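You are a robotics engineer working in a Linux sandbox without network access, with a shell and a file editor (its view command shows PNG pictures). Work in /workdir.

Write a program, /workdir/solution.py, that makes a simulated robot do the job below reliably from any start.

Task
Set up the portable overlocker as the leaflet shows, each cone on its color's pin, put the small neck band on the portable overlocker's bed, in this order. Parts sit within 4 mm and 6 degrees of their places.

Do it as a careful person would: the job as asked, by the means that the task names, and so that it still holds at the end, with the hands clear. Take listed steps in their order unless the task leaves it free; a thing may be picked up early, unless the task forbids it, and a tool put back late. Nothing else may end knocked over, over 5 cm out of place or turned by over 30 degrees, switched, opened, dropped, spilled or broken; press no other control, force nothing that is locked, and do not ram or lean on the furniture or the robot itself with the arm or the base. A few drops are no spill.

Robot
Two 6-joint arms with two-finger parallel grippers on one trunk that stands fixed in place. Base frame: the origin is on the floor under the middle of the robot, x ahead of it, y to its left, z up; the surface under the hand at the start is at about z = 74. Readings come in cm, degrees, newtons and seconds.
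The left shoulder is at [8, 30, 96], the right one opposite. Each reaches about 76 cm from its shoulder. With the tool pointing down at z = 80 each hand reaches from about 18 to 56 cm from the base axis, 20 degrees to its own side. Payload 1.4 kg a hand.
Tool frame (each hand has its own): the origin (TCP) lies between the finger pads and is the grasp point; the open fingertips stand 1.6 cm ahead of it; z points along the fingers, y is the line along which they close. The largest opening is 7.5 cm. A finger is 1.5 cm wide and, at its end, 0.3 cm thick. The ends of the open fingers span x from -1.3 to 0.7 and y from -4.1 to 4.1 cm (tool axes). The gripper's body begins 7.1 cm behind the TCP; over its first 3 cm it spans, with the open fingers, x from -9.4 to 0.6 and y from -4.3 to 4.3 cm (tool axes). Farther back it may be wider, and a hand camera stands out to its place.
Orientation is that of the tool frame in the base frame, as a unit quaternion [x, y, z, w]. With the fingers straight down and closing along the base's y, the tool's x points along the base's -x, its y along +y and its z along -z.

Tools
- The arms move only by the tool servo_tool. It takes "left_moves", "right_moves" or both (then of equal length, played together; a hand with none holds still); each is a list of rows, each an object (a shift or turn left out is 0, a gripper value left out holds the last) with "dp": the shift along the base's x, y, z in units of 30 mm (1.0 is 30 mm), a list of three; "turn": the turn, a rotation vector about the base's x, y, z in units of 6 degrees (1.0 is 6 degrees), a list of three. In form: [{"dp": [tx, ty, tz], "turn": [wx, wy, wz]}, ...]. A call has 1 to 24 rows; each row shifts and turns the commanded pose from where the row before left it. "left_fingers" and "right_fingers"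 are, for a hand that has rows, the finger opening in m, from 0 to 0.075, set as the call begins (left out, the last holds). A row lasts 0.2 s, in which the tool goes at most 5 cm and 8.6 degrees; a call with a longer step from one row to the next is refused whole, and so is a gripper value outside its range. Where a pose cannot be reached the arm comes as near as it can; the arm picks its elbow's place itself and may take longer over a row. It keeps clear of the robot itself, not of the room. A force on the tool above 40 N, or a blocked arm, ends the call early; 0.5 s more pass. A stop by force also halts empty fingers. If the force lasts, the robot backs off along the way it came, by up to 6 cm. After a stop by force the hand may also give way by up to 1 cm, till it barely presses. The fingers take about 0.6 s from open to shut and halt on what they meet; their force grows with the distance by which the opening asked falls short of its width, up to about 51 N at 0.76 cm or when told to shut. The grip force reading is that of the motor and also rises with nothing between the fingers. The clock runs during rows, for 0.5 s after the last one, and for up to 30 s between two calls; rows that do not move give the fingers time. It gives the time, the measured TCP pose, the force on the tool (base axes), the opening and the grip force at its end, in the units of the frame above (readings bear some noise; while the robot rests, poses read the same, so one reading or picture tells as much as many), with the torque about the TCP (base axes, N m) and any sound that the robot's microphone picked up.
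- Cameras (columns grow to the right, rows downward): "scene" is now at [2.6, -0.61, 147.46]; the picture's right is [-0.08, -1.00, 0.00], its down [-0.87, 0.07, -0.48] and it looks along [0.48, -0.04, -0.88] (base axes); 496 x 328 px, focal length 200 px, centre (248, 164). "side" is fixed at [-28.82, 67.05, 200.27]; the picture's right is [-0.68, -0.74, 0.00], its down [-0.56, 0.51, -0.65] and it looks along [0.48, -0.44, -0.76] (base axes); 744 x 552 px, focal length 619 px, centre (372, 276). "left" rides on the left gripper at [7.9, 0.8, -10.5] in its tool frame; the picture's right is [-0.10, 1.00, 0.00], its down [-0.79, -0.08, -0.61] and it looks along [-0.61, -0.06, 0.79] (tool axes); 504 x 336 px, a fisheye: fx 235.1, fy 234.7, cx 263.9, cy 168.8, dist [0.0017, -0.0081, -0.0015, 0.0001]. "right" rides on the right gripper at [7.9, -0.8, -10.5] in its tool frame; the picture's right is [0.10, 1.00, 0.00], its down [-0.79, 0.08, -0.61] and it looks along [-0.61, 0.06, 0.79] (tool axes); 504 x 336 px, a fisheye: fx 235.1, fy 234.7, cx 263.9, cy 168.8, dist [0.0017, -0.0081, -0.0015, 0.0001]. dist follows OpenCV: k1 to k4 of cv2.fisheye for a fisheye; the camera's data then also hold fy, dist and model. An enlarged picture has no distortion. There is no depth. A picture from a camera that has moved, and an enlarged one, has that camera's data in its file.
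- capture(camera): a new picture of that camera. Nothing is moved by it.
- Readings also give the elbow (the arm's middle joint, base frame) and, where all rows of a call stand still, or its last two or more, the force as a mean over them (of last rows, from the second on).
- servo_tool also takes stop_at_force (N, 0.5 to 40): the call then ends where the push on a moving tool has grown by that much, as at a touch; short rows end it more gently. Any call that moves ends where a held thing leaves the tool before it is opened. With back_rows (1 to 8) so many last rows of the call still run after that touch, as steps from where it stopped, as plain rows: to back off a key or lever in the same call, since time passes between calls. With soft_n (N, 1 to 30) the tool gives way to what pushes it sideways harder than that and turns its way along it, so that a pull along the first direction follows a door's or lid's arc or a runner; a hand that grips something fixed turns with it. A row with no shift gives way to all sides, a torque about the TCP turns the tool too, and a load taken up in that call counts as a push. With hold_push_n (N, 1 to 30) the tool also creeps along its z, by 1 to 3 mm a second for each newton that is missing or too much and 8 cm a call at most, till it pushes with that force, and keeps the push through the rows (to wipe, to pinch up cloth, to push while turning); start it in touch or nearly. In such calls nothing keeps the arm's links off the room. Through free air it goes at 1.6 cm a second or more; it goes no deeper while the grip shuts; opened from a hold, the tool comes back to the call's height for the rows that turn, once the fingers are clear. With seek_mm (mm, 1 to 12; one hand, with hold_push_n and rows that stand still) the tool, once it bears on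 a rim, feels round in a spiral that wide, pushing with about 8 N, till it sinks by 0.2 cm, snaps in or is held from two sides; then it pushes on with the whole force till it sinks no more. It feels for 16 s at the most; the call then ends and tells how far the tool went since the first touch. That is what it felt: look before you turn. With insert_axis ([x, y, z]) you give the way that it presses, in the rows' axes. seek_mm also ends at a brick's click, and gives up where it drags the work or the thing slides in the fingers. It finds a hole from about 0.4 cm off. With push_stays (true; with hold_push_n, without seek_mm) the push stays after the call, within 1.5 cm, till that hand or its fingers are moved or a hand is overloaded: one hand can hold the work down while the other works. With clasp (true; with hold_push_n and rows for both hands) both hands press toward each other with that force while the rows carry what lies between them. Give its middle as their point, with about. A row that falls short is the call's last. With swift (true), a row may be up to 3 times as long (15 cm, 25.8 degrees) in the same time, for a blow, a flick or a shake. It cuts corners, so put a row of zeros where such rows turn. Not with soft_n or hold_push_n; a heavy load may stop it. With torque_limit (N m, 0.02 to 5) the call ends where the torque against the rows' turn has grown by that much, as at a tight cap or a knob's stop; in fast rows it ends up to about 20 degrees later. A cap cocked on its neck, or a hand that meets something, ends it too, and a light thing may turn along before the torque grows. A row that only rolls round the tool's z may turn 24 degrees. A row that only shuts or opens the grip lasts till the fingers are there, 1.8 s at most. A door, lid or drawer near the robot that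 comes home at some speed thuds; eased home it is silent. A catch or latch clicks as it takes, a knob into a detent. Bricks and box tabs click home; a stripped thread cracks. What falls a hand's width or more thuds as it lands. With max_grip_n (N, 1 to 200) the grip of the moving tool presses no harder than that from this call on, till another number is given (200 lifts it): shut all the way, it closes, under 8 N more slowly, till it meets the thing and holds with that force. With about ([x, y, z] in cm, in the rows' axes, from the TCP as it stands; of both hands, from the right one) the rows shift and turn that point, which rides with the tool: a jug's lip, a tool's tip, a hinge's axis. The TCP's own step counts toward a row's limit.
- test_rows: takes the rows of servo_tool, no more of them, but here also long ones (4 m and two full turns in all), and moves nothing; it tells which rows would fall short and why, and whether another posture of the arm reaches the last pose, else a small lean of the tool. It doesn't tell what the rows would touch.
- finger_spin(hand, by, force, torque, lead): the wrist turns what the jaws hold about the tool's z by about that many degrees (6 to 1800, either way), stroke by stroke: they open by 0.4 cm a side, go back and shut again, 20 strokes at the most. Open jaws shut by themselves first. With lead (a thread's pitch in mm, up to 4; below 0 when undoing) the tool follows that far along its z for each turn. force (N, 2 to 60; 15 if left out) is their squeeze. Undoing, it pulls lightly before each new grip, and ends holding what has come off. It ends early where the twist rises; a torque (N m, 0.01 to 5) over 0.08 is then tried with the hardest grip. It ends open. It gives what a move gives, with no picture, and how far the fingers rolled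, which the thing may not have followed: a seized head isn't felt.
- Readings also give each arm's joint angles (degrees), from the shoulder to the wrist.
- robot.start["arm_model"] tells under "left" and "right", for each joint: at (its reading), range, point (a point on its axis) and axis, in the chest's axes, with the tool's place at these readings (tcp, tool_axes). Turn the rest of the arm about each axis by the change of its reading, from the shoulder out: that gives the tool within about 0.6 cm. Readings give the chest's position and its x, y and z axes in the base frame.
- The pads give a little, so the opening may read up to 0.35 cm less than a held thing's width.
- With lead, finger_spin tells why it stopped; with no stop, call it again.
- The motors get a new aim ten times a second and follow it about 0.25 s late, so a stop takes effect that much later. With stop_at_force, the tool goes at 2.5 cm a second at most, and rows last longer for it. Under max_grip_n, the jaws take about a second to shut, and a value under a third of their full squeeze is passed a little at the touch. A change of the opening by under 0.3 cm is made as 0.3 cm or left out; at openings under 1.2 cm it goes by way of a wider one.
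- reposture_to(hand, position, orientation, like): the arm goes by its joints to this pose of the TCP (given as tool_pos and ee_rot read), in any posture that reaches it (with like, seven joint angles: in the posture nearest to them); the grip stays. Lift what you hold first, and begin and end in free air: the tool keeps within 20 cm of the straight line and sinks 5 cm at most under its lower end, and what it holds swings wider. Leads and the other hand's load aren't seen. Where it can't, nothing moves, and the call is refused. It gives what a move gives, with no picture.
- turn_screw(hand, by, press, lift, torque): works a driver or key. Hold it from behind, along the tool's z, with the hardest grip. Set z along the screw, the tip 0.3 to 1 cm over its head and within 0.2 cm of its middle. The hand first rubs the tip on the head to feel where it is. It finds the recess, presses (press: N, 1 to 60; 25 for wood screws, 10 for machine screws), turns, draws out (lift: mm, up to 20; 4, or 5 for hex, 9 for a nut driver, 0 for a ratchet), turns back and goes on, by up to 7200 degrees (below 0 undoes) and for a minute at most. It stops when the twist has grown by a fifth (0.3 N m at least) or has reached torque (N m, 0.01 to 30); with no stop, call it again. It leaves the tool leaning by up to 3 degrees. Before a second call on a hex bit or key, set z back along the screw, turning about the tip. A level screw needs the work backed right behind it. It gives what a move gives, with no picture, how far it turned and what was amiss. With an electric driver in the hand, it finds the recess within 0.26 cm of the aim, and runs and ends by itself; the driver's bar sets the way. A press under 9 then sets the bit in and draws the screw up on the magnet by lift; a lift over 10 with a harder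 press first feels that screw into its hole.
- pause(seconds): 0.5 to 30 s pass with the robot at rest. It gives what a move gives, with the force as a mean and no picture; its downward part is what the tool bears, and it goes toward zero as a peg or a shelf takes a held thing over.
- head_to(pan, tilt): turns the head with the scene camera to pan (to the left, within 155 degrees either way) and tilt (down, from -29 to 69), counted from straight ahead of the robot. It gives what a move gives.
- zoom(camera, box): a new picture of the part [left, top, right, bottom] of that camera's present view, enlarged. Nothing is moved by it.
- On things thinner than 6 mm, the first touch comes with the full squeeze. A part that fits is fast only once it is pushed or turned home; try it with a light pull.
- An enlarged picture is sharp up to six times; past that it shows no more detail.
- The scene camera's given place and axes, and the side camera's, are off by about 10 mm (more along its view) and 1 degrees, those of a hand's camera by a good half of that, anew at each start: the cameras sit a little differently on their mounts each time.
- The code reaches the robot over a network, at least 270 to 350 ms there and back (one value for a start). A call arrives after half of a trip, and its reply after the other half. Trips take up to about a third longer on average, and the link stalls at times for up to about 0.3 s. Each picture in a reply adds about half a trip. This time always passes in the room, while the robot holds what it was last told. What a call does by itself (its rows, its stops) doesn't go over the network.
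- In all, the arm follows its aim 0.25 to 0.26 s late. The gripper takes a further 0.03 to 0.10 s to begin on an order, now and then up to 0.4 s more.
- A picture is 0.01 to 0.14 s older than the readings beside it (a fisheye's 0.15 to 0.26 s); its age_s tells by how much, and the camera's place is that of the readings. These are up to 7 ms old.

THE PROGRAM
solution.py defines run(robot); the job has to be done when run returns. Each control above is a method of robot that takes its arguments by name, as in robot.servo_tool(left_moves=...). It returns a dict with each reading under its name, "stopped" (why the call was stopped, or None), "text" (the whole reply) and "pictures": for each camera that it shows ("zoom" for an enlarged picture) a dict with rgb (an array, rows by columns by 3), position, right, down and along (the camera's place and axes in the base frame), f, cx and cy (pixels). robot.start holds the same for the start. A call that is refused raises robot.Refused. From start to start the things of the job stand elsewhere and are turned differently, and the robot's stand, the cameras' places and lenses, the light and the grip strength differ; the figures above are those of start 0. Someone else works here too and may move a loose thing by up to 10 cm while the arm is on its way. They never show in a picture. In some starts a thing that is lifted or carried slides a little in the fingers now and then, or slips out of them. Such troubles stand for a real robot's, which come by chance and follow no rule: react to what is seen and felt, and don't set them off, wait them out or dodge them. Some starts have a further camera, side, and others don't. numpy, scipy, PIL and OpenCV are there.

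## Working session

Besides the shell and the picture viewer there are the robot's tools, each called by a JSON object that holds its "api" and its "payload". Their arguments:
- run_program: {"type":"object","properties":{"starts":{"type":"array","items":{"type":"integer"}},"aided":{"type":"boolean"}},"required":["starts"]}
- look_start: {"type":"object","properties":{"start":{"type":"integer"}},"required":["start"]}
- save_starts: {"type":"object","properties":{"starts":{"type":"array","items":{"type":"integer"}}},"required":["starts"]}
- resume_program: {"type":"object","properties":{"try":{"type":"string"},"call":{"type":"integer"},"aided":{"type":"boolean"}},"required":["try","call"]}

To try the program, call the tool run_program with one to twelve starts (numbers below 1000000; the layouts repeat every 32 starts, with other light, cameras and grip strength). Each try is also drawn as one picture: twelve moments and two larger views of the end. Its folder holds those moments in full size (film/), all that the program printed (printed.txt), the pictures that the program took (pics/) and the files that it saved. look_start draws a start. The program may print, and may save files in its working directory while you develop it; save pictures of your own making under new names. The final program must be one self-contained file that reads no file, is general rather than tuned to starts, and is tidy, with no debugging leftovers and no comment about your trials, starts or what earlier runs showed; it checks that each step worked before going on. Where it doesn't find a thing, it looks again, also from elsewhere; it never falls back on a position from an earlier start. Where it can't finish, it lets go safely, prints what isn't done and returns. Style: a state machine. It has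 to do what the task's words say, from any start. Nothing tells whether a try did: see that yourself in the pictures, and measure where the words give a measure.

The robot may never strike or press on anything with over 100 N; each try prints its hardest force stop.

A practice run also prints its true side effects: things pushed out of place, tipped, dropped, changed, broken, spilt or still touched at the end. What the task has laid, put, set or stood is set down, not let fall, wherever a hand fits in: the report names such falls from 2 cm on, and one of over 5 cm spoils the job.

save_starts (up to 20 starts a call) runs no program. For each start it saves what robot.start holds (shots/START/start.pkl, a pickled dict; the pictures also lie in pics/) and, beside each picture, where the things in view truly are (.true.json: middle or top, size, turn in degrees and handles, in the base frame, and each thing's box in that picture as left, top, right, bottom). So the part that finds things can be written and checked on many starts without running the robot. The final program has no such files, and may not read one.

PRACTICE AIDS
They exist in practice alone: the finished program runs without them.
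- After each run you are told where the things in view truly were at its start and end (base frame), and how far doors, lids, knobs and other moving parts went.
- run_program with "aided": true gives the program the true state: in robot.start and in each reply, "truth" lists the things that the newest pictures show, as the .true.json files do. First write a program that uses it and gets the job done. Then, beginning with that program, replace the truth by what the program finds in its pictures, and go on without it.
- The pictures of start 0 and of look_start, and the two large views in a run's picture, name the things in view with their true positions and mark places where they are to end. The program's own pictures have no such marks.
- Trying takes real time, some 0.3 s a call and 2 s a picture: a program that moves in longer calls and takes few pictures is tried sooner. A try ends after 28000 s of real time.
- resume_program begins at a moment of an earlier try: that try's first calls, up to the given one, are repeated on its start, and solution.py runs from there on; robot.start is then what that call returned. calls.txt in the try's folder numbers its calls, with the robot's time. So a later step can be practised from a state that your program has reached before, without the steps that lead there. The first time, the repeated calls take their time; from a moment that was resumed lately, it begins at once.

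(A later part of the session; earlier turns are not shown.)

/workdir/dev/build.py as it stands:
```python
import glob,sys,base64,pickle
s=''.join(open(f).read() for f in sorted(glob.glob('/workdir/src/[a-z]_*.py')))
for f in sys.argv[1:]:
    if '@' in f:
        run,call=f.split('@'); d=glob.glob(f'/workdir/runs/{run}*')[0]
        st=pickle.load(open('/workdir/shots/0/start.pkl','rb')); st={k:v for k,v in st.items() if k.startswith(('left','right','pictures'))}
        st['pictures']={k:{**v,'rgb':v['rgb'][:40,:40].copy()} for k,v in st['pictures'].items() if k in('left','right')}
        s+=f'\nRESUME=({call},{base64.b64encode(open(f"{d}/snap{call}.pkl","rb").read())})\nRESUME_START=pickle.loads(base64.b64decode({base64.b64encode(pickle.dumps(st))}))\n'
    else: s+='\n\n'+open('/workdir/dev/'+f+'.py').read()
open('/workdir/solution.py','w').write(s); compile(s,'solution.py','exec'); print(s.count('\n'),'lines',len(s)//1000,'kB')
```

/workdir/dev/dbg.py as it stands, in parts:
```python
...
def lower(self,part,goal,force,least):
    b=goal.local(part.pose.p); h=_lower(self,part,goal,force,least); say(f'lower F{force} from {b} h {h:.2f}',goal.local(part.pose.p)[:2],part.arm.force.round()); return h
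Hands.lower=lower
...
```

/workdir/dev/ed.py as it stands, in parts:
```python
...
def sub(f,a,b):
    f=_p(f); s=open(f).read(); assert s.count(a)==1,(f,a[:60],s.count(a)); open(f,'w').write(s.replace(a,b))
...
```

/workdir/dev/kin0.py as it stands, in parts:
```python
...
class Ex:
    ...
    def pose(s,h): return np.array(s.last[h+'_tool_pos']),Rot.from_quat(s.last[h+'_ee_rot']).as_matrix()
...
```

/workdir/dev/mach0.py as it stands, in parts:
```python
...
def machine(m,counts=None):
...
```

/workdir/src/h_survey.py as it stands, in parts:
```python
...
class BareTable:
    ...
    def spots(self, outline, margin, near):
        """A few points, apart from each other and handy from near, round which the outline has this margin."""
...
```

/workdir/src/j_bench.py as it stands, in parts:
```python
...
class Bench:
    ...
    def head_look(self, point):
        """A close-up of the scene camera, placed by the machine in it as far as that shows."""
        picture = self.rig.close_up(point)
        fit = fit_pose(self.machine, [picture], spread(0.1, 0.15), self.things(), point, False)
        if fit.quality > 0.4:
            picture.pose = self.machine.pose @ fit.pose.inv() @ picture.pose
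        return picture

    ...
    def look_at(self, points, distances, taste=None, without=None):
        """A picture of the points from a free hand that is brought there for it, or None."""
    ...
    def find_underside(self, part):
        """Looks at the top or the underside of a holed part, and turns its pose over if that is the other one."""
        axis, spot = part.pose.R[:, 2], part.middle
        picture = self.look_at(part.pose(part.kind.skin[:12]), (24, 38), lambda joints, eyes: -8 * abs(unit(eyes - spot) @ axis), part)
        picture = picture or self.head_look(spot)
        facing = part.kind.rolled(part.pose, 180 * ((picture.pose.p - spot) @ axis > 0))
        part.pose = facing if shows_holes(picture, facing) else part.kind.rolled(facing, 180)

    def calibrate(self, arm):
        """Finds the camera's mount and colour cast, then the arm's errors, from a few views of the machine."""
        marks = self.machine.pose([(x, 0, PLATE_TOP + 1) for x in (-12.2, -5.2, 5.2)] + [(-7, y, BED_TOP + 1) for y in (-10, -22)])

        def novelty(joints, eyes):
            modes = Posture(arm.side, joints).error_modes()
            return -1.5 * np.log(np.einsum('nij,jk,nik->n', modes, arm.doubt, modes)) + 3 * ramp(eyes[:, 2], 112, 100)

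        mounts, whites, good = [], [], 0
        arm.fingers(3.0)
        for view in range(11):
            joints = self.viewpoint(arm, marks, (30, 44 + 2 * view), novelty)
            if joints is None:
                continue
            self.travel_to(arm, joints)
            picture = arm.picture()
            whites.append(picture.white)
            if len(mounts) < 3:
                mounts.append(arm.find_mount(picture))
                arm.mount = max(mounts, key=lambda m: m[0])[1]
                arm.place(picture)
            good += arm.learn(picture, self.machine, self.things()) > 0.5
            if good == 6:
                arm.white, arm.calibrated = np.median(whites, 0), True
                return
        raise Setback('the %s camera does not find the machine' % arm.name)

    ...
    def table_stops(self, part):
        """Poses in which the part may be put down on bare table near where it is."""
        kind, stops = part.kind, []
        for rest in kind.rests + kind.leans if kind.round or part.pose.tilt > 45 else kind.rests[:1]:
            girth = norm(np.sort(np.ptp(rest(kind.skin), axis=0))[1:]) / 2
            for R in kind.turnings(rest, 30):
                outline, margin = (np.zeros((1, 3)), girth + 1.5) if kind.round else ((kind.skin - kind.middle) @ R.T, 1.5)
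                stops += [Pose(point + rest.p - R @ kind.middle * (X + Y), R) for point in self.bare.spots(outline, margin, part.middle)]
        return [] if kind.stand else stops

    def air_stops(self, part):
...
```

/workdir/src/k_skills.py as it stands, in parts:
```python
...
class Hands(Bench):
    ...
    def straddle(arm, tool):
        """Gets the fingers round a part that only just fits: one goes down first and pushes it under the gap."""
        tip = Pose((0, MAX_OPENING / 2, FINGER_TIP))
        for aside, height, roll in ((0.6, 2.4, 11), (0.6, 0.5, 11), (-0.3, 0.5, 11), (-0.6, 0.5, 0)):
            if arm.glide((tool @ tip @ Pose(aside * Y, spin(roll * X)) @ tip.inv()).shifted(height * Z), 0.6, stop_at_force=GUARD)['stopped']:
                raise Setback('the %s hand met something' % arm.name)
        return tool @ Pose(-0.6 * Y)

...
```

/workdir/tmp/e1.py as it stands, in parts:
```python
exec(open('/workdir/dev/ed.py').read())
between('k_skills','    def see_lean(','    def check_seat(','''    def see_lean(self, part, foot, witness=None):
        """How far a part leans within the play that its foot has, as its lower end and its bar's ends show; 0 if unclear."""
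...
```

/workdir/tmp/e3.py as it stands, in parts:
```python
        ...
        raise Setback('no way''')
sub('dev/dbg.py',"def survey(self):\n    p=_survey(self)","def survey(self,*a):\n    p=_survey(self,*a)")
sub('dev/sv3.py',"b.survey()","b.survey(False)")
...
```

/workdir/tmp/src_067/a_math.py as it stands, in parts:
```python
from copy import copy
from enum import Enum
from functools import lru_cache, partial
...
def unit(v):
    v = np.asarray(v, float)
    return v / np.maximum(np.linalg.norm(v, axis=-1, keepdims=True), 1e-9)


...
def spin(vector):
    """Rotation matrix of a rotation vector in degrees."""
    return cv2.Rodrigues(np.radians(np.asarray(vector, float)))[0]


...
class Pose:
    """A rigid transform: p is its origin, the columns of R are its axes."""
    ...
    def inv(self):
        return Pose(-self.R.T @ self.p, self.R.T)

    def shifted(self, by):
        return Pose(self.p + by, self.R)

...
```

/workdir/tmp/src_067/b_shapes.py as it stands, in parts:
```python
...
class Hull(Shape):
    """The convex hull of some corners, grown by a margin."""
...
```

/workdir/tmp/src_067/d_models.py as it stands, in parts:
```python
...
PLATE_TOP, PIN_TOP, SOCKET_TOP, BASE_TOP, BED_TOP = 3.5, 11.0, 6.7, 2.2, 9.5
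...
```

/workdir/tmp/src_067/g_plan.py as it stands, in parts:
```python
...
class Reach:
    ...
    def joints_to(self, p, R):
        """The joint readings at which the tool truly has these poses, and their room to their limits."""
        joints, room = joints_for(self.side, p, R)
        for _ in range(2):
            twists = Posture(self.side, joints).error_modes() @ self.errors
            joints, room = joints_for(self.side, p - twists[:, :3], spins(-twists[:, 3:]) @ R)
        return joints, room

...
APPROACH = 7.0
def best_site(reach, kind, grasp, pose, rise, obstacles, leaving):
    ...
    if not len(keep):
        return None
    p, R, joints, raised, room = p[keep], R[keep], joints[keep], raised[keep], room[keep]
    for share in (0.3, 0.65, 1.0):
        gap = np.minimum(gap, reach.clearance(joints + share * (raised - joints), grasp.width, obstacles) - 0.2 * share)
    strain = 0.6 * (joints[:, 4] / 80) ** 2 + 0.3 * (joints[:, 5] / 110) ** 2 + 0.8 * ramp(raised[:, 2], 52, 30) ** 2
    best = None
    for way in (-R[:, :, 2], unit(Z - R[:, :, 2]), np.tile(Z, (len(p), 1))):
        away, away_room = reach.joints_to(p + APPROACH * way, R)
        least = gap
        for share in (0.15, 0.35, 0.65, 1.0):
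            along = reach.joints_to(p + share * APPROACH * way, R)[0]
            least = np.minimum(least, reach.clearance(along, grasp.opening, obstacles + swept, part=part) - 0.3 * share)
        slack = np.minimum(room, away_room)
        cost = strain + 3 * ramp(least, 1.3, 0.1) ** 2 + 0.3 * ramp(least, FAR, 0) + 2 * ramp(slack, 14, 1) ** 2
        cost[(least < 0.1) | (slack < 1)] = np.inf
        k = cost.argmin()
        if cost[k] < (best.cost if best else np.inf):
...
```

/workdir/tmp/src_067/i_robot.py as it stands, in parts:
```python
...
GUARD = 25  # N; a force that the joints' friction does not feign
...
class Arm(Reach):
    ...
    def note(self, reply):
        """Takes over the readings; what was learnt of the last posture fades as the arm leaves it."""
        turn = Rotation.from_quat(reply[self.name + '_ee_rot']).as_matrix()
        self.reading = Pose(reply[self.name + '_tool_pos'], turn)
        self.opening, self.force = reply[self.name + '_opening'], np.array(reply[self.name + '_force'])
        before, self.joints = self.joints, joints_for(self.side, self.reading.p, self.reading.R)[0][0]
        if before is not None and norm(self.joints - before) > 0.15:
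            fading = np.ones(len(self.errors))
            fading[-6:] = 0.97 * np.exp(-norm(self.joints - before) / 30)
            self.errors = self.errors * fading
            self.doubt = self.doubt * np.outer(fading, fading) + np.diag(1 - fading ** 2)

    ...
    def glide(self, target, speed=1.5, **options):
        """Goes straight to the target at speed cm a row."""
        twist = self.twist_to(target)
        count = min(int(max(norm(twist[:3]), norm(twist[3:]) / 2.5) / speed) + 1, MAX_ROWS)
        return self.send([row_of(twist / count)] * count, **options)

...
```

```bash
cd /workdir; cat src/d_models.py; sed -n 1,160p src/e_arm.py
```

```text
# --------------------------------------------------------------------------- the things of the job

# The overlocker's frame lies on the table under the tree's socket, with x along the row of pins.
PINS = {'blue': 12.2, 'green': 5.2, 'red': -5.2, 'yellow': -12.2}
PLATE_TOP, PIN_TOP, SOCKET_TOP, BASE_TOP, BED_TOP = 3.5, 11.0, 6.7, 2.2, 9.5
MACHINE_MIDDLE, TRAY = np.array([0, -12, 5.0]), (9.66, -29.7)


def machine_shapes():
    shapes = [
        Box((-16.07, 15.8), (-4.65, 3.88), (0, PLATE_TOP), 0.27, 'white'),
        Box((-16.08, 16.0), (-26.95, -4.78), (0.5, 2.36), 0.4, 'teal', 0.7, foot=0.5),
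        Box((-10.23, 0.97), (-26.45, -7.23), (BASE_TOP, BED_TOP), 0.27, 'white', crease=0.3),
        Hull([(x, y, z) for x in (1, 15.8) for y, z in ((-16, 2), (-5, 2), (-5, 8), (-5.8, 10), (-8, 10.9), (-16, 10.9))]),
        Box((1.1, 15.86), (-26.65, -15.8), (BASE_TOP, BED_TOP), 0.3, 'white', 0.5, foot=0),
        Hull([(x, y, z) for x in (0.98, 16) for y, z in ((-26.8, 8.9), (-26.8, 9.6), (-26, 11.2), (-24, 12.6), (-15.7, 12.6), (-15.7, 8.9))]),
        Box((4.1, 16.1), (-23.0, -15.8), (7, 25.6), 1.7, 'white', 0.3, foot=0),
        Box((-3.72, 4.14), (-22.96, -16.05), (16.7, 25.54), 0.6, 'teal', foot=1),
        Box((-2.6, 0.3), (-23.4, -17.8), (BED_TOP, 10.6), weight=0),
        Box((-1.8, 0.3), (-21.3, -17.8), (BED_TOP, 16.7), weight=0),
        Box((5, 15), (-24.6, -23), (20.5, 23.5), weight=0),
        Box((16, 17.9), (-23, -16), (9, 16), weight=0),
        Lathe(*TRAY, [(0.53, 0.8), (0.53, 2.15), (0.43, 2.25)], 'teal', foot=0.5, core=(5.44, 2.2)),
        Patch(*TRAY, 2.26, 0.26, 'lit', 0.4, (5.44, 2.2), mouth=True),
        Wire([(-9.9, -26.5, 2.35), (0.7, -26.5, 2.35)], unit(Z + 0.6 * Y), 'teal'),
        Wire([(1.4, -26.7, 2.35), (15.5, -26.7, 2.35)], unit(Z + 0.6 * Y), 'teal'),
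        Box((-1.09, 1.09), (-1.09, 1.09), (PLATE_TOP, SOCKET_TOP), 0, 'grey', crease=0.5, step=0.2, foot=1),
        Patch(0, 0, SOCKET_TOP, 0.05, 'dark', core=(0.5, 0.5))]
    for colour, x in PINS.items():
        shapes += [Patch(x, 0, PLATE_TOP, 3.28, colour, step=0.3),
                   Lathe(x, 0, [(0.29, PLATE_TOP), (0.29, PIN_TOP - 0.2), (0.15, PIN_TOP)], colour, foot=0, step=0.3)]
    return shapes + [Lathe(-13.15, y, [(0.3, BASE_TOP), (0.3, 3.6)], 'metal', 0.5, foot=0) for y in (-23, -11)]


def cone_shapes(colour):
    return [Lathe(0, 0, [(2.75, 1.05), (2.84, 1.55), (2.05, 9.8), (1.67, 10.39)], colour, foot=0.5),
            Lathe(0, 0, [(1.29, 10.39), (1.15, 11.3)], 'white', 0.6),
            Lathe(0, 0, [(2.33, 0), (2.3, 1.05)], 'white', 0.3),
            Patch(0, 0, 11.3, 0.84, 'dark', 0.6), Patch(0, 0, -0.01, 1.97, 'lit', facing=-1, mouth=True)]


def holder_shapes():
    return [Lathe(0, 0, [(2.39, 0), (2.39, 0.4)], 'grey', crease=0.7, foot=0.7),
            Lathe(0, 0, [(1.74, 0.4), (1.52, 3.0), (1.2, 3.4)], 'grey', crease=0.5, foot=0),
            Patch(0, 0, 3.4, 0.36, 'dark'), Patch(0, 0, 0.41, 1.75, 'lit', 0.6, mouth=True)]


def extension_shapes():
    return [Box((-9.6, 9.6), (-2.75, 2.75), (0, 7.3), 0.35, 'white', crease=0.3)]


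def catcher_shapes():
    core = (4.92, 1.67)
    shell = Lathe(0, 0, [(0.28, 0), (0.49, 0.09), (0.58, 0.3), (0.58, 4)], 'grey', core=core)
    shell.solid = False
    return [shell, Patch(0, 0, 4.01, 0.32, 'lit', 0.7, core, mouth=True), Patch(0, 0, 4.01, 0.56, 'lit', 0.5, core),
            Box((-5.1, 5.1), (-1.85, 1.85), (0, 0.25), weight=0),
            *(Box((-5.2, 5.2), (2.0 * s, 2.25 * s), (0.4, 4), weight=0) for s in (1, -1)),
            *(Box((5.25 * s, 5.5 * s), (-1.95, 1.95), (0.4, 4), weight=0) for s in (1, -1))]


def tree_shapes():
    return [Lathe(0, 0, [(0.01, 0), (0.1, 0.3)], 'metal', step=0.15, core=(0.38, 0.38)),
            Box((-0.49, 0.49), (-0.49, 0.49), (0.3, 3.4), 0.05, 'metal', foot=0, step=0.15),
            Lathe(0, 0, [(0.45, 3.4), (0.45, 13.9)], 'metal', 0.5, foot=0),
            Lathe(0, 0, [(0.74, 13.9), (0.74, 16.1)], 'grey'),
            Lathe(0, 0, [(0.3, 16.1), (0.3, 27.4)], 'metal', 0.3, foot=0),
            Box((-13.2, 13.2), (-0.7, 0.7), (27.4, 28.4), 0.25, 'pale', foot=1),
            Box((-12.7, 12.7), (-0.1, 0.1), (26.4, 27.4), weight=0)]


def block_shapes():
    """The block that the tree stands in at first, in the tree's frame."""
    return [Box((-2, 2), (-2, 2), (0, 3.2), weight=0)]


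def band_shapes():
    return [Box((-8.2, 8.2), (-3.45, 3.45), (0, 0.22), 0, 'grey', foot=1)]


# --------------------------------------------------------------------------- the arms' build

# Joints: azimuth, shoulder, elbow, wrist pitch, wrist yaw, roll.
JOINT_LOW = np.array([-125, -85, 14, -88, -84, -118.0])
JOINT_HIGH = np.array([125, 112, 170, 88, 84, 118.0])
UPPER_ARM, FOREARM, FOREARM_OFFSET, WRIST_LINK = 26.4, 24.5, 6.0, 7.43
WRIST_TO_TCP, HAND_WEIGHT_AT = np.array([4.4, 0, 16.6]), np.array([1.5, 0, 6])
POINTING_DOWN = np.diag([-1.0, 1, -1])
MAX_OPENING, FINGER_TIP = 7.5, 1.6


def about(axis, angles):
    """Rotation matrices about a coordinate axis (0, 1 or 2), one for each angle."""
    angles = np.radians(np.asarray(angles, float))
    a, b = (axis + 1) % 3, (axis + 2) % 3
    result = np.zeros(angles.shape + (3, 3))
    result[..., axis, axis] = 1
    result[..., a, a] = result[..., b, b] = np.cos(angles)
    result[..., b, a], result[..., a, b] = np.sin(angles), -np.sin(angles)
    return result


def aimed(yaw, tilt):
    """The tool's axes when its fingers lean from straight down by tilt, toward the heading yaw."""
    return about(2, yaw) @ about(1, -tilt) @ POINTING_DOWN


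def arm_base(side):
    return np.array([6.0, 30.0 * side, 96.0])


class Posture:
    """Where the links of an arm are, for each row of joint angles."""

    def __init__(self, side, joints):
        self.side, self.joints = side, np.atleast_2d(joints)
        azimuth, shoulder, elbow, pitch, yaw, roll = self.joints.T
        plane = about(2, azimuth)
        self.outward, self.hinge = plane[:, :, 0], plane[:, :, 1]
        self.shoulder = arm_base(side) + 2 * self.outward
        self.elbow = self.shoulder + UPPER_ARM * self.leaning(shoulder)
        self.forearm = self.elbow + FOREARM_OFFSET * self.leaning(shoulder + elbow - 90)
        self.pitch = self.forearm + FOREARM * self.leaning(shoulder + elbow)
        self.wrist = self.pitch + WRIST_LINK * self.leaning(shoulder + elbow + pitch)
        pitched = plane @ about(1, shoulder + elbow + pitch - 180) @ POINTING_DOWN
        self.yaw_axis = pitched[:, :, 0]
        self.R = pitched @ about(0, yaw) @ about(2, roll)
        self.p = self.wrist + self.R @ WRIST_TO_TCP

    def leaning(self, angles):
        return np.sin(np.radians(angles))[:, None] * self.outward + np.cos(np.radians(angles))[:, None] * Z

    def turning(self, axes, centres):
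        """The tool's twist per degree about these axes."""
        axes = np.broadcast_to(axes, self.p.shape)
        return np.c_[np.radians(np.cross(axes, self.p - centres)), axes]

    def error_modes(self):
        """Twists by which the true tool may differ from its reading, each at its usual size."""
        base, zero = arm_base(self.side), np.zeros_like(self.p)
        azimuth = np.radians(self.joints[:, :1])
        swivel, nod = self.turning(Z, base), self.turning(self.hinge, self.pitch)
        overhang = ((self.p - self.pitch) * self.outward).sum(1, keepdims=True) / 15
        sideways = (np.cross(self.R @ HAND_WEIGHT_AT, -Z) * self.yaw_axis).sum(1, keepdims=True) / 3
        lean, wag = self.turning(self.hinge, self.shoulder), self.turning(self.yaw_axis, self.wrist)
        modes = [0.15 * lean * np.sin(np.radians(self.joints[:, 1:2])), 0.12 * wag * sideways,
                 0.3 * swivel, 0.15 * swivel * np.sin(azimuth), 0.15 * swivel * np.cos(azimuth),
                 0.35 * lean, 0.4 * self.turning(self.hinge, self.elbow), 2.1 * nod, 0.35 * nod * overhang,
                 1.4 * wag, 2.3 * self.turning(self.R[:, :, 2], self.wrist),
                 0.15 * np.c_[zero, self.hinge * self.joints[:, 1:2] / 45]]
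        for k, axis in enumerate(np.eye(3)):
            modes += [0.25 * np.c_[self.R[:, :, k], zero], 0.35 * np.c_[zero, self.R[:, :, k]],
                      0.9 * np.c_[zero + axis, zero], 0.5 * self.turning(axis, base), 0.35 * np.c_[zero, zero + axis]]
        modes += [size * np.tile(row, (len(zero), 1)) for size, row in zip(LOCAL_ERROR, np.eye(6))]
        return np.stack(modes, -1)

    def link_balls(self):
        """Centres of the balls that stand for the links; LINK_RADII has their sizes."""
        motor = -4.5 * self.yaw_axis
        return np.stack([a + share * (b - a) for a, b, shares in (
            (self.shoulder, self.elbow, (0.3, 0.53, 0.76, 1)), (self.forearm, self.pitch, (0, 0.2, 0.4, 0.6, 0.8, 1)),
            (self.pitch, self.wrist, (0.5, 1)), (self.pitch + motor, self.wrist + motor, (0.5, 1))) for share in shares], 1)


LINK_RADII = np.array([4.5, 4.5, 5.5, 6, 6, 4.5, 4, 4, 4, 5, 5, 4.2, 3.8, 3.8])
USUAL_SAG = (1.7, 1.8)  # the first two modes, by which the arm gives way to its weight
LOCAL_ERROR = np.array([0.1, 0.1, 0.1, 0.16, 0.16, 0.16])  # the last six modes, which hold only near one posture


def joints_for(side, p, R):
    """Joint angles for each tool pose, and by how many degrees they keep within their ranges."""
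    p, R = np.reshape(p, (-1, 3)), np.reshape(R, (-1, 3, 3))
    wrist = p - R @ WRIST_TO_TCP - arm_base(side)
    azimuth, radius = np.degrees(np.arctan2(wrist[:, 1], wrist[:, 0])), np.hypot(wrist[:, 0], wrist[:, 1])
    local = about(2, -azimuth) @ R
    lean = (np.degrees(np.arctan2(local[:, 0, 2], local[:, 2, 2])) + 60) % 360 - 60
    rest = POINTING_DOWN @ about(1, 180 - lean) @ local
    yaw = np.degrees(np.arctan2(-rest[:, 1, 2], rest[:, 2, 2]))
    roll = np.degrees(np.arctan2(-rest[:, 0, 1], rest[:, 0, 0]))
    out, up = radius - 2 - WRIST_LINK * np.sin(np.radians(lean)), wrist[:, 2] - WRIST_LINK * np.cos(np.radians(lean))
    lower = np.hypot(FOREARM, FOREARM_OFFSET)
    cosine = (out ** 2 + up ** 2 - UPPER_ARM ** 2 - lower ** 2) / (2 * UPPER_ARM * lower)
    bend = np.arccos(np.clip(cosine, -1, 1))
    shoulder = np.degrees(np.arctan2(out, up) - np.arctan2(lower * np.sin(bend), UPPER_ARM + lower * np.cos(bend)))
    elbow = np.degrees(bend + np.arctan2(FOREARM_OFFSET, FOREARM))
    joints = np.c_[azimuth, shoulder, elbow, lean - shoulder - elbow, yaw, roll]
    room = np.minimum(joints - JOINT_LOW, JOINT_HIGH - joints)
    room[:, 2] = np.minimum(room[:, 2], 400 * (1 - cosine) - 6)
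    return joints, np.minimum(room.min(1), 2 * (radius - 10))


def finger_section(z):
    """A finger's thickness and the x of its slanted edge, at this z of the tool frame."""
    levels = [-7, -5.8, -4.5, -1.3, FINGER_TIP]
    return np.interp(z, levels, [2.8, 2.7, 2.15, 0.81, 0.29]), np.interp(z, levels, [-8.8, -8.4, -6.3, -3.1, -0.45])


@lru_cache(maxsize=None)
def hand_balls(side, opening):
    """Rows of x, y, z and radius of the balls that stand for the gripper and its camera."""
    balls = []
    for z in (1.43, 0.9, 0.2, -0.6, -1.5, -2.5, -3.6, -4.8, -6.2):
        thickness, edge = finger_section(z)
        radius = thickness / 2
        count = int(np.ceil((0.6 - edge - thickness) / max(0.55, 0.9 * thickness))) + 1
        balls += [(x, sign * (opening / 2 + radius), z, radius)
                  for x in np.linspace(edge + radius, 0.6 - radius, count) for sign in (1, -1)]
    balls += [(finger_section(z)[1] + 0.3, sign * (opening / 2 + 0.3), z, 0.3)
              for z in np.arange(-7, -0.5, 0.7) for sign in (1, -1)]
    balls += [(x, y, -8.5, 1.7) for x in (-8, -5.6, -3.2, -0.8) for y in (-3, -1, 1, 3)]
    balls += [(x, y, -7.7, 0.8) for x in (-8.8, 0) for y in (-3.7, -1.9, 0, 1.9, 3.7)]
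    balls += [(-4.4, 0, -11.6, 3.6), (-4.4, 0, -14.2, 3.6), (-8.2, 0, -11.3, 2.4), (8.5, 0.8 * side, -11.3, 2.3)]
    balls += [(x, 0.09 * x * side, -9.5 - 0.2 * x, 1.0) for x in (0.5, 2, 3.5, 5)]
    return np.array(balls)


@lru_cache(maxsize=None)
def hand_shapes(opening):
    """The gripper, as it hides things from a camera."""
    hulls = [[(x, y, z) for x in (-9.4, 0.6) for y in (-4.5, 4.5) for z in (-6.3, -10)],
             [(x, y, z) for x in (-9.5, -1.2) for y in (-3.2, 3.2) for z in (-9, -17)]]
    for sign in (1, -1):
        for levels in ((FINGER_TIP, -1.3), (-1.3, -4.5), (-4.5, -5.8), (-5.8, -8.5)):
            hulls.append([(x, sign * (opening / 2 + y), z) for z in levels for thickness, edge in [finger_section(z)]
                          for x in (edge, 0.6) for y in (0, thickness)])
    return [Hull(corners, 0.15) for corners in hulls]


def finger_edges(opening):
    """The fingers' outline as their own camera sees it."""
    shapes = []
    for sign in (1, -1):
        def line(corners, outward, weight=1.0):
            return Wire([(x, sign * (opening / 2 + y), z) for x, y, z in corners], outward, 'dark', weight)
        shapes += [line([(0.6, 0.3, 1.45), (0.6, 0.81, -1.3), (0.6, 2.15, -4.5)], sign * Y),
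                   line([(-0.76, 0, 1.2), (-1.88, 0.02, 0), (-3.3, 0.12, -1.5), (-4.63, 0.2, -3)], -sign * Y),
                   line([(0.6, 0.1, FINGER_TIP), (0.6, 0.2, FINGER_TIP)], Z, 4.0)]
    return shapes
```

```bash
cd /workdir; python - <<'E'
exec(open('/workdir/dev/ed.py').read())
sub('a_math','from copy import copy\n','''"""Sets up the portable overlocker as its leaflet shows, and lays the small neck band on its bed.

Models of the things are fitted to the cameras' pictures; the overlocker serves as the landmark by which the
arms' errors are learnt. The state machine, Job, is at the end of the file.
"""
from copy import copy
''')
sub('d_models','''        Hull([(x, y, z) for x in (0.98, 16) for y, z in ((-26.8, 8.9), (-26.8, 9.6), (-26, 11.2), (-24, 12.6), (-15.7, 12.6), (-15.7, 8.9))]),
''','''        Hull([(x, y, z) for x in (0.98, 16)
              for y, z in ((-26.8, 8.9), (-26.8, 9.6), (-26, 11.2), (-24, 12.6), (-15.7, 12.6), (-15.7, 8.9))]),
''')
sub('d_models','PLATE_TOP, PIN_TOP,','PLATE_TOP, PIN_TOP,')
sub('j_bench','''        picture = self.look_at(part.pose(part.kind.skin[:12]), (24, 38), lambda joints, eyes: -8 * abs(unit(eyes - spot) @ axis), part)
        picture = picture or self.head_look(spot)
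''','''        points = part.pose(part.kind.skin[:12])
        picture = self.look_at(points, (24, 38), lambda joints, eyes: -8 * abs(unit(eyes - spot) @ axis), part)
        picture = picture or self.head_look(spot)
''')
sub('j_bench','''        marks = self.machine.pose([(x, 0, PLATE_TOP + 1) for x in (-12.2, -5.2, 5.2)] + [(-7, y, BED_TOP + 1) for y in (-10, -22)])
''','''        marks = self.machine.pose([(x, 0, PLATE_TOP + 1) for x in (-12.2, -5.2, 5.2)]
                                  + [(-7, y, BED_TOP + 1) for y in (-10, -22)])
''')
sub('j_bench','''                stops += [Pose(point + rest.p - R @ kind.middle * (X + Y), R) for point in self.bare.spots(outline, margin, part.middle)]
''','''                stops += [Pose(point + rest.p - R @ kind.middle * (X + Y), R)
                          for point in self.bare.spots(outline, margin, part.middle)]
''')
sub('k_skills','''            if arm.glide((tool @ tip @ Pose(aside * Y, spin(roll * X)) @ tip.inv()).shifted(height * Z), 0.6, stop_at_force=GUARD)['stopped']:
''','''            station = tool @ tip @ Pose(aside * Y, spin(roll * X)) @ tip.inv()
            if arm.glide(station.shifted(height * Z), 0.6, stop_at_force=GUARD)['stopped']:
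''')
sub('g_plan','''        away, away_room = reach.joints_to(p + APPROACH * way, R)
''','''        away_room = reach.joints_to(p + APPROACH * way, R)[1]
''')
sub('i_robot','''        self.opening, self.force = reply[self.name + '_opening'], np.array(reply[self.name + '_force'])
''','''        self.opening = reply[self.name + '_opening']
''')
sub('dev/dbg.py','part.arm.force.round()',"np.round(DBG['last'].get(part.arm.name+'_force',0))")
E
sed -n 30,99p src/a_math.py; cat src/b_shapes.py
```

```text
def wrap(angle, period=360.0):
    return (angle + period / 2) % period - period / 2


def spin(vector):
    """Rotation matrix of a rotation vector in degrees."""
    return cv2.Rodrigues(np.radians(np.asarray(vector, float)))[0]


def spins(vectors):
    return Rotation.from_rotvec(vectors, degrees=True).as_matrix()


def spin_of(matrix):
    return np.degrees(Rotation.from_matrix(matrix).as_rotvec())


def spin_onto(a, b):
    """The shortest rotation that takes direction a to direction b."""
    a, b = unit(a), unit(b)
    axis = np.cross(a, b)
    return spin(unit(axis) * np.degrees(np.arctan2(norm(axis), a @ b)))


def angle_between(a, b):
    return float(np.degrees(np.arccos(np.clip(unit(a) @ unit(b), -1, 1))))


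def heading(v):
    return float(np.degrees(np.arctan2(v[1], v[0])))


class Pose:
    """A rigid transform: p is its origin, the columns of R are its axes."""

    def __init__(self, p=(0, 0, 0), R=None):
        self.p = np.array(p, float)
        self.R = np.eye(3) if R is None else np.array(R, float)

    def __matmul__(self, other):
        return Pose(self.p + self.R @ other.p, self.R @ other.R)

    def __call__(self, points):
        return np.asarray(points, float) @ self.R.T + self.p

    def local(self, points):
        return (np.asarray(points, float) - self.p) @ self.R

    def inv(self):
        return Pose(-self.R.T @ self.p, self.R.T)

    def shifted(self, by):
        return Pose(self.p + by, self.R)

    def moved(self, twist, pivot=None):
        """Shifted by twist[:3] and turned by twist[3:] about the pivot, both in outer axes."""
        pivot = self.p if pivot is None else pivot
        turn = spin(twist[3:])
        return Pose(pivot + turn @ (self.p - pivot) + twist[:3], turn @ self.R)

    def twist_to(self, other):
        return np.r_[other.p - self.p, spin_of(other.R @ self.R.T)]

    @property
    def yaw(self):
        return heading(self.R[:, 0])

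    @property
    def tilt(self):


# --------------------------------------------------------------------------- shapes

class Shape:
    """A solid with a distance function and the outline that it shows to an eye.

    An outline has one row per sample: point, tangent, outward normal and weight; the samples lie a step apart.
    The solid fills the convex hulls of its pieces and lies between the corners low and high.
    """

    def __init__(self, colour=None, weight=0.0, step=0.0, solid=True):
        self.colour, self.weight, self.step, self.solid = colour, weight, step, solid

    def crossed(self, points, rays, enter, leave):
        """Which rays pass through the solid between these depths."""
        depth = enter[:, None] + (leave - enter)[:, None] * midpoints(12)
        probes = points[:, None] + depth[..., None] * rays[:, None]
        return self.distance(probes.reshape(-1, 3)).reshape(len(points), -1).min(1) < -0.03


def outline_rows(points, tangents, normals, weights):
    rows = np.empty((len(points), 10))
    rows[:, 0:3], rows[:, 3:6], rows[:, 6:9], rows[:, 9] = points, tangents, normals, weights
    return rows


def midpoints(count):
    return (np.arange(count) + 0.5) / count


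class Box(Shape):
    """A box with rounded edges; its inner edges count with the weight crease."""

    def __init__(self, xs, ys, zs, radius=0.0, colour=None, weight=1.0, crease=0.0, foot=0.3, step=0.35):
        super().__init__(colour, weight, step)
        self.low, self.high = np.sort(np.array([xs, ys, zs], float), axis=1).T
        self.centre, self.radius, self.crease = (self.low + self.high) / 2, radius, crease
        self.core = np.maximum((self.high - self.low) / 2 - radius, 0)
        rows = []
        for a, b, c in ((0, 1, 2), (1, 2, 0), (2, 0, 1)):
            for sb, sc in ((1, 1), (1, -1), (-1, 1), (-1, -1)):
                along, u, v = np.eye(3)[a], sb * np.eye(3)[b], sc * np.eye(3)[c]
                count = max(int(round(2 * self.core[a] / step)), 1)
                spine = self.centre + (u + v) * self.core + np.outer(2 * midpoints(count) - 1, along * self.core)
                share = foot if (u + v)[2] < 0 else 1.0
                rows.append(np.c_[spine, np.tile(np.r_[along, u, v, share], (count, 1))])
        self.edges = np.vstack(rows)
        self.pieces = [np.array(list(product(*zip(self.low, self.high))))]

    def distance(self, points):
        d = np.abs(points - self.centre) - self.core
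        out = np.maximum(d, 0)
        inner = np.minimum(np.maximum(np.maximum(d[:, 0], d[:, 1]), d[:, 2]), 0)
        return np.sqrt(np.einsum('ij,ij->i', out, out)) + inner - self.radius

    def outline(self, eye):
        spine, along, u, v, share = np.split(self.edges, [3, 6, 9, 12], axis=1)
        a, b = ((eye - spine) * u).sum(1), ((eye - spine) * v).sum(1)
        front_a, front_b = a > self.radius, b > self.radius
        graze = np.arccos(np.clip(self.radius / np.maximum(np.hypot(a, b), 1e-6), 0, 1))
        angle = np.arctan2(b, a) + np.where(front_a, graze, -graze)
        angle = np.where(front_a != front_b, angle, np.pi / 4)
        normals = np.cos(angle)[:, None] * u + np.sin(angle)[:, None] * v
        weights = np.where(front_a != front_b, 1.0, np.where(front_a, -self.crease, 0.0))
        return outline_rows(spine + self.radius * normals, along, normals, weights * share[:, 0] * self.weight)


def rounded_rim(core, radius, step):
    """Points round a rounded rectangle, and the outward direction at each."""
    angle = 2 * np.pi * midpoints(4 * max(int(round(np.pi / 2 * radius / step)), 1 if core.any() else 3))
    radial = np.c_[np.cos(angle), np.sin(angle), 0 * angle]
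    centres = np.sign(radial) * core
    for out, along in ((X, Y), (-X, Y), (Y, X), (-Y, X)):
        count = int(round(2 * core @ along / step))
        centres = np.vstack([centres, out * core + np.outer(2 * midpoints(count) - 1, along * core)])
        radial = np.vstack([radial, np.tile(out, (count, 1))])
    return centres + radius * radial, radial


class Lathe(Shape):
    """An upright body of revolution; profile is (radius, height) from the foot up.

    With a core, the axis is a rectangle of these half sizes, which makes a prism with rounded corners.
    """

    def __init__(self, x, y, profile, colour=None, weight=1.0, crease=0.0, foot=1.0, step=0.2, core=(0, 0)):
        super().__init__(colour, weight, step)
        self.axis, self.crease, self.foot = np.array([x, y, 0.0]), crease, foot
        self.profile, self.core = np.array(profile, float), np.r_[core, 0.0]
        slope = np.diff(self.profile, axis=0)
        self.normals = np.vstack([[0, -1], unit(slope[:, ::-1] * [1, -1]), [0, 1]])
        self.rims = [rounded_rim(self.core, r, step) for r, _ in self.profile]
        reach = self.core + self.profile[:, 0].max() * (X + Y)
        self.low, self.high = self.axis - reach + self.profile[0, 1] * Z, self.axis + reach + self.profile[-1, 1] * Z
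        self.pieces = [np.vstack([self.axis + points + z * Z for (points, _), z in zip(self.rims, self.profile[:, 1])])]

    def distance(self, points):
        (x, y, _), z = np.maximum(np.abs(points - self.axis) - self.core, 0).T, points[:, 2]
        side = np.hypot(x, y) - np.interp(z, self.profile[:, 1], self.profile[:, 0])
        ends = np.maximum(self.low[2] - z, z - self.high[2])
        return np.hypot(np.maximum(side, 0), np.maximum(ends, 0)) + np.minimum(np.maximum(side, ends), 0)

    def flanks(self, eye, corner):
        """The lines along which the eye's rays graze the surface round one corner of the core."""
        eye = eye - corner
        for start, end, (nr, nz) in zip(self.profile, self.profile[1:], self.normals[1:]):
            if nr < 0.3:
                continue
            r, z = (start + np.outer(midpoints(max(int(round(norm(end - start) / self.step)), 1)), end - start)).T
            cosine = (nr * r[0] + nz * (z[0] - eye[2])) / (nr * max(np.hypot(eye[0], eye[1]), 1e-6))
            for sign in (1, -1):
                angle = np.arctan2(eye[1], eye[0]) + sign * np.arccos(np.clip(cosine, -1, 1))
                radial = np.array([np.cos(angle), np.sin(angle), 0])
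                yield outline_rows(corner + np.outer(r, radial) + np.outer(z, Z), nr * Z - nz * radial,
                                   nr * radial + nz * Z, float(abs(cosine) < 1 and min(radial * corner) >= 0))

    def outline(self, eye):
        eye = eye - self.axis
        rows = []
        for k, (points, radial) in enumerate(self.rims):
            points = points + self.profile[k, 1] * Z
            below, above = (n[0] * radial + n[1] * Z for n in self.normals[k:k + 2])
            sees_below, sees_above = ((eye - points) * below).sum(1) > 0, ((eye - points) * above).sum(1) > 0
            bend = np.linalg.det(self.normals[k:k + 2])
            weights = np.where(sees_below != sees_above, float(bend > 0), -self.crease * sees_below * (bend > 0.7))
            rows.append(outline_rows(points, radial[:, [1, 0, 2]] * [-1, 1, 0], unit(below + above),
                                     weights * (self.foot if k == 0 else 1.0)))
        for corner in sorted({(x * self.core[0], y * self.core[1], 0) for x in (1, -1) for y in (1, -1)}):
            rows += self.flanks(eye, np.array(corner))
        rows = np.vstack(rows)
        rows[:, :3] += self.axis
        rows[:, 9] *= self.weight
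        return rows


class Patch(Shape):
    """The edge of a level area: a rectangle of half sizes core, grown by a radius.

    It shows from the side that facing tells. Its colour lies within it, or without if it is the mouth of a hollow.
    """

    def __init__(self, x, y, z, radius, colour, weight=1.0, core=(0, 0), facing=1, mouth=False, step=0.2):
        super().__init__(colour, weight, step, solid=False)
        points, radial = rounded_rim(np.r_[core, 0.0], radius, step)
        self.rows = outline_rows(points + [x, y, z], np.cross(Z, radial), -radial if mouth else radial, weight)
        self.facing, self.mouth = facing, mouth

    def outline(self, eye):
        rows = self.rows.copy()
        views = unit(eye - rows[:, :3])
        rows[:, 9] *= self.facing * views[:, 2] > np.where(self.mouth & ((views * rows[:, 6:9]).sum(1) > -0.5), 0.4, 0.12)
        return rows


class Wire(Shape):
    """A line of outline whose outer side is known."""

    def __init__(self, corners, outward, colour, weight=1.0, step=0.25):
        super().__init__(colour, weight, step, solid=False)
        corners = np.array(corners, float)
        self.rows = np.vstack([
            outline_rows(a + np.outer(midpoints(max(int(round(norm(b - a) / step)), 1)), b - a), unit(b - a), outward, weight)
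            for a, b in zip(corners, corners[1:])])

    def outline(self, eye):
        return self.rows.copy()


class Hull(Shape):
    """The convex hull of some corners, grown by a margin."""

    def __init__(self, corners, margin=0.0):
        super().__init__()
        corners = np.array(corners, float)
        self.planes = np.unique(ConvexHull(corners).equations.round(5), axis=0) - [0, 0, 0, margin]
        self.low, self.high, self.pieces = corners.min(0) - margin, corners.max(0) + margin, [corners]

    def distance(self, points):
        return (points @ self.planes[:, :3].T + self.planes[:, 3]).max(1)

    def crossed(self, points, rays, enter, leave):
        height, rate = points @ self.planes[:, :3].T + self.planes[:, 3], rays @ self.planes[:, :3].T
        depth = -height / np.where(np.abs(rate) < 1e-9, 1e-9, rate)
        first, last = np.where(rate < 0, depth, -np.inf).max(1), np.where(rate < 0, np.inf, depth).min(1)
        return np.maximum(first, enter) < np.minimum(last, leave) - 0.03


class Balls(Shape):
    def __init__(self, centres, radii):
        super().__init__()
        self.centres, self.radii = centres, radii
        self.low, self.high = (centres - radii[:, None]).min(0), (centres + radii[:, None]).max(0)
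        self.pieces = centres[:, None] + 1.05 * radii[:, None, None] * unit(list(product((-1, 0, 1), repeat=3)))

    def distance(self, points):
        return (cdist(points, self.centres) - self.radii).min(1)

    def crossed(self, points, rays, enter, leave):
        apart = self.centres - points[:, None]
        depth = np.clip(np.einsum('nmk,nk->nm', apart, rays), enter[:, None], leave[:, None])
        return (np.linalg.norm(apart - depth[..., None] * rays[:, None], axis=2) < self.radii).any(1)


def near_box(points, low, high, reach):
    """Indices of the points that lie within their reach of the box."""
    gap = np.maximum(low - points, points - high)
    return np.flatnonzero(np.maximum(np.maximum(gap[:, 0], gap[:, 1]), gap[:, 2]) < reach)


class Body:
    """Shapes that move together."""

    def __init__(self, shapes, pose=None):
        self.shapes, self.pose = shapes, pose or Pose()
        self.solids = [s for s in shapes if s.solid]

    def at(self, pose):
        return Body(self.shapes, pose)

    def bounds(self):
        return np.min([s.low for s in self.solids], 0), np.max([s.high for s in self.solids], 0)

    def limit(self, points, distances):
        """Lowers each of the distances to that of its point from the body."""
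        local = self.pose.local(points)
        close = near_box(local, *self.bounds(), distances)
        if len(close):
            local, best = local[close], distances[close]
            for shape in self.solids:
                chosen = near_box(local, shape.low, shape.high, best)
                if len(chosen):
                    best[chosen] = np.minimum(best[chosen], shape.distance(local[chosen]))
            distances[close] = best

    def hides(self, points, eye):
        """Which of the points lie behind the body or in it, seen from the eye."""
        points, eye = self.pose.local(points), self.pose.local(eye)
        lengths = np.linalg.norm(eye - points, axis=1)
        rays = (eye - points) / lengths[:, None]
        inverse = 1 / np.where(np.abs(rays) < 1e-9, 1e-9, rays)
        hidden = np.zeros(len(points), bool)
        for shape in self.solids:
            a, b = (shape.low - points) * inverse, (shape.high - points) * inverse
            enter, leave = np.maximum(np.minimum(a, b).max(1), 0), np.minimum(np.maximum(a, b).min(1), lengths)
            test = np.flatnonzero((enter < leave) & ~hidden)
            if len(test):
                hidden[test] = shape.crossed(points[test], rays[test], enter[test], leave[test])
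        return hidden

    def outline(self, eye):
        """Outline rows in the outer frame, with tangents a step long, and the colour within each."""
        local = self.pose.local(eye)
        drawn = [s for s in self.shapes if s.weight]
        parts = [s.outline(local) for s in drawn]
        counts, rows = [len(p) for p in parts], np.vstack(parts)
        colours = np.repeat([COLOUR_NAMES.index(s.colour) for s in drawn], counts)
        rows[:, 3:6] *= np.repeat([s.step for s in drawn], counts)[:, None]
        rows[:, :9] = (rows[:, :9].reshape(-1, 3) @ self.pose.R.T).reshape(-1, 9)
        rows[:, :3] += self.pose.p
        return rows, colours
```

```bash
cd /workdir; python dev/build.py dbg; cp -r src tmp/src_069
```

```text
2962 lines 152 kB
```

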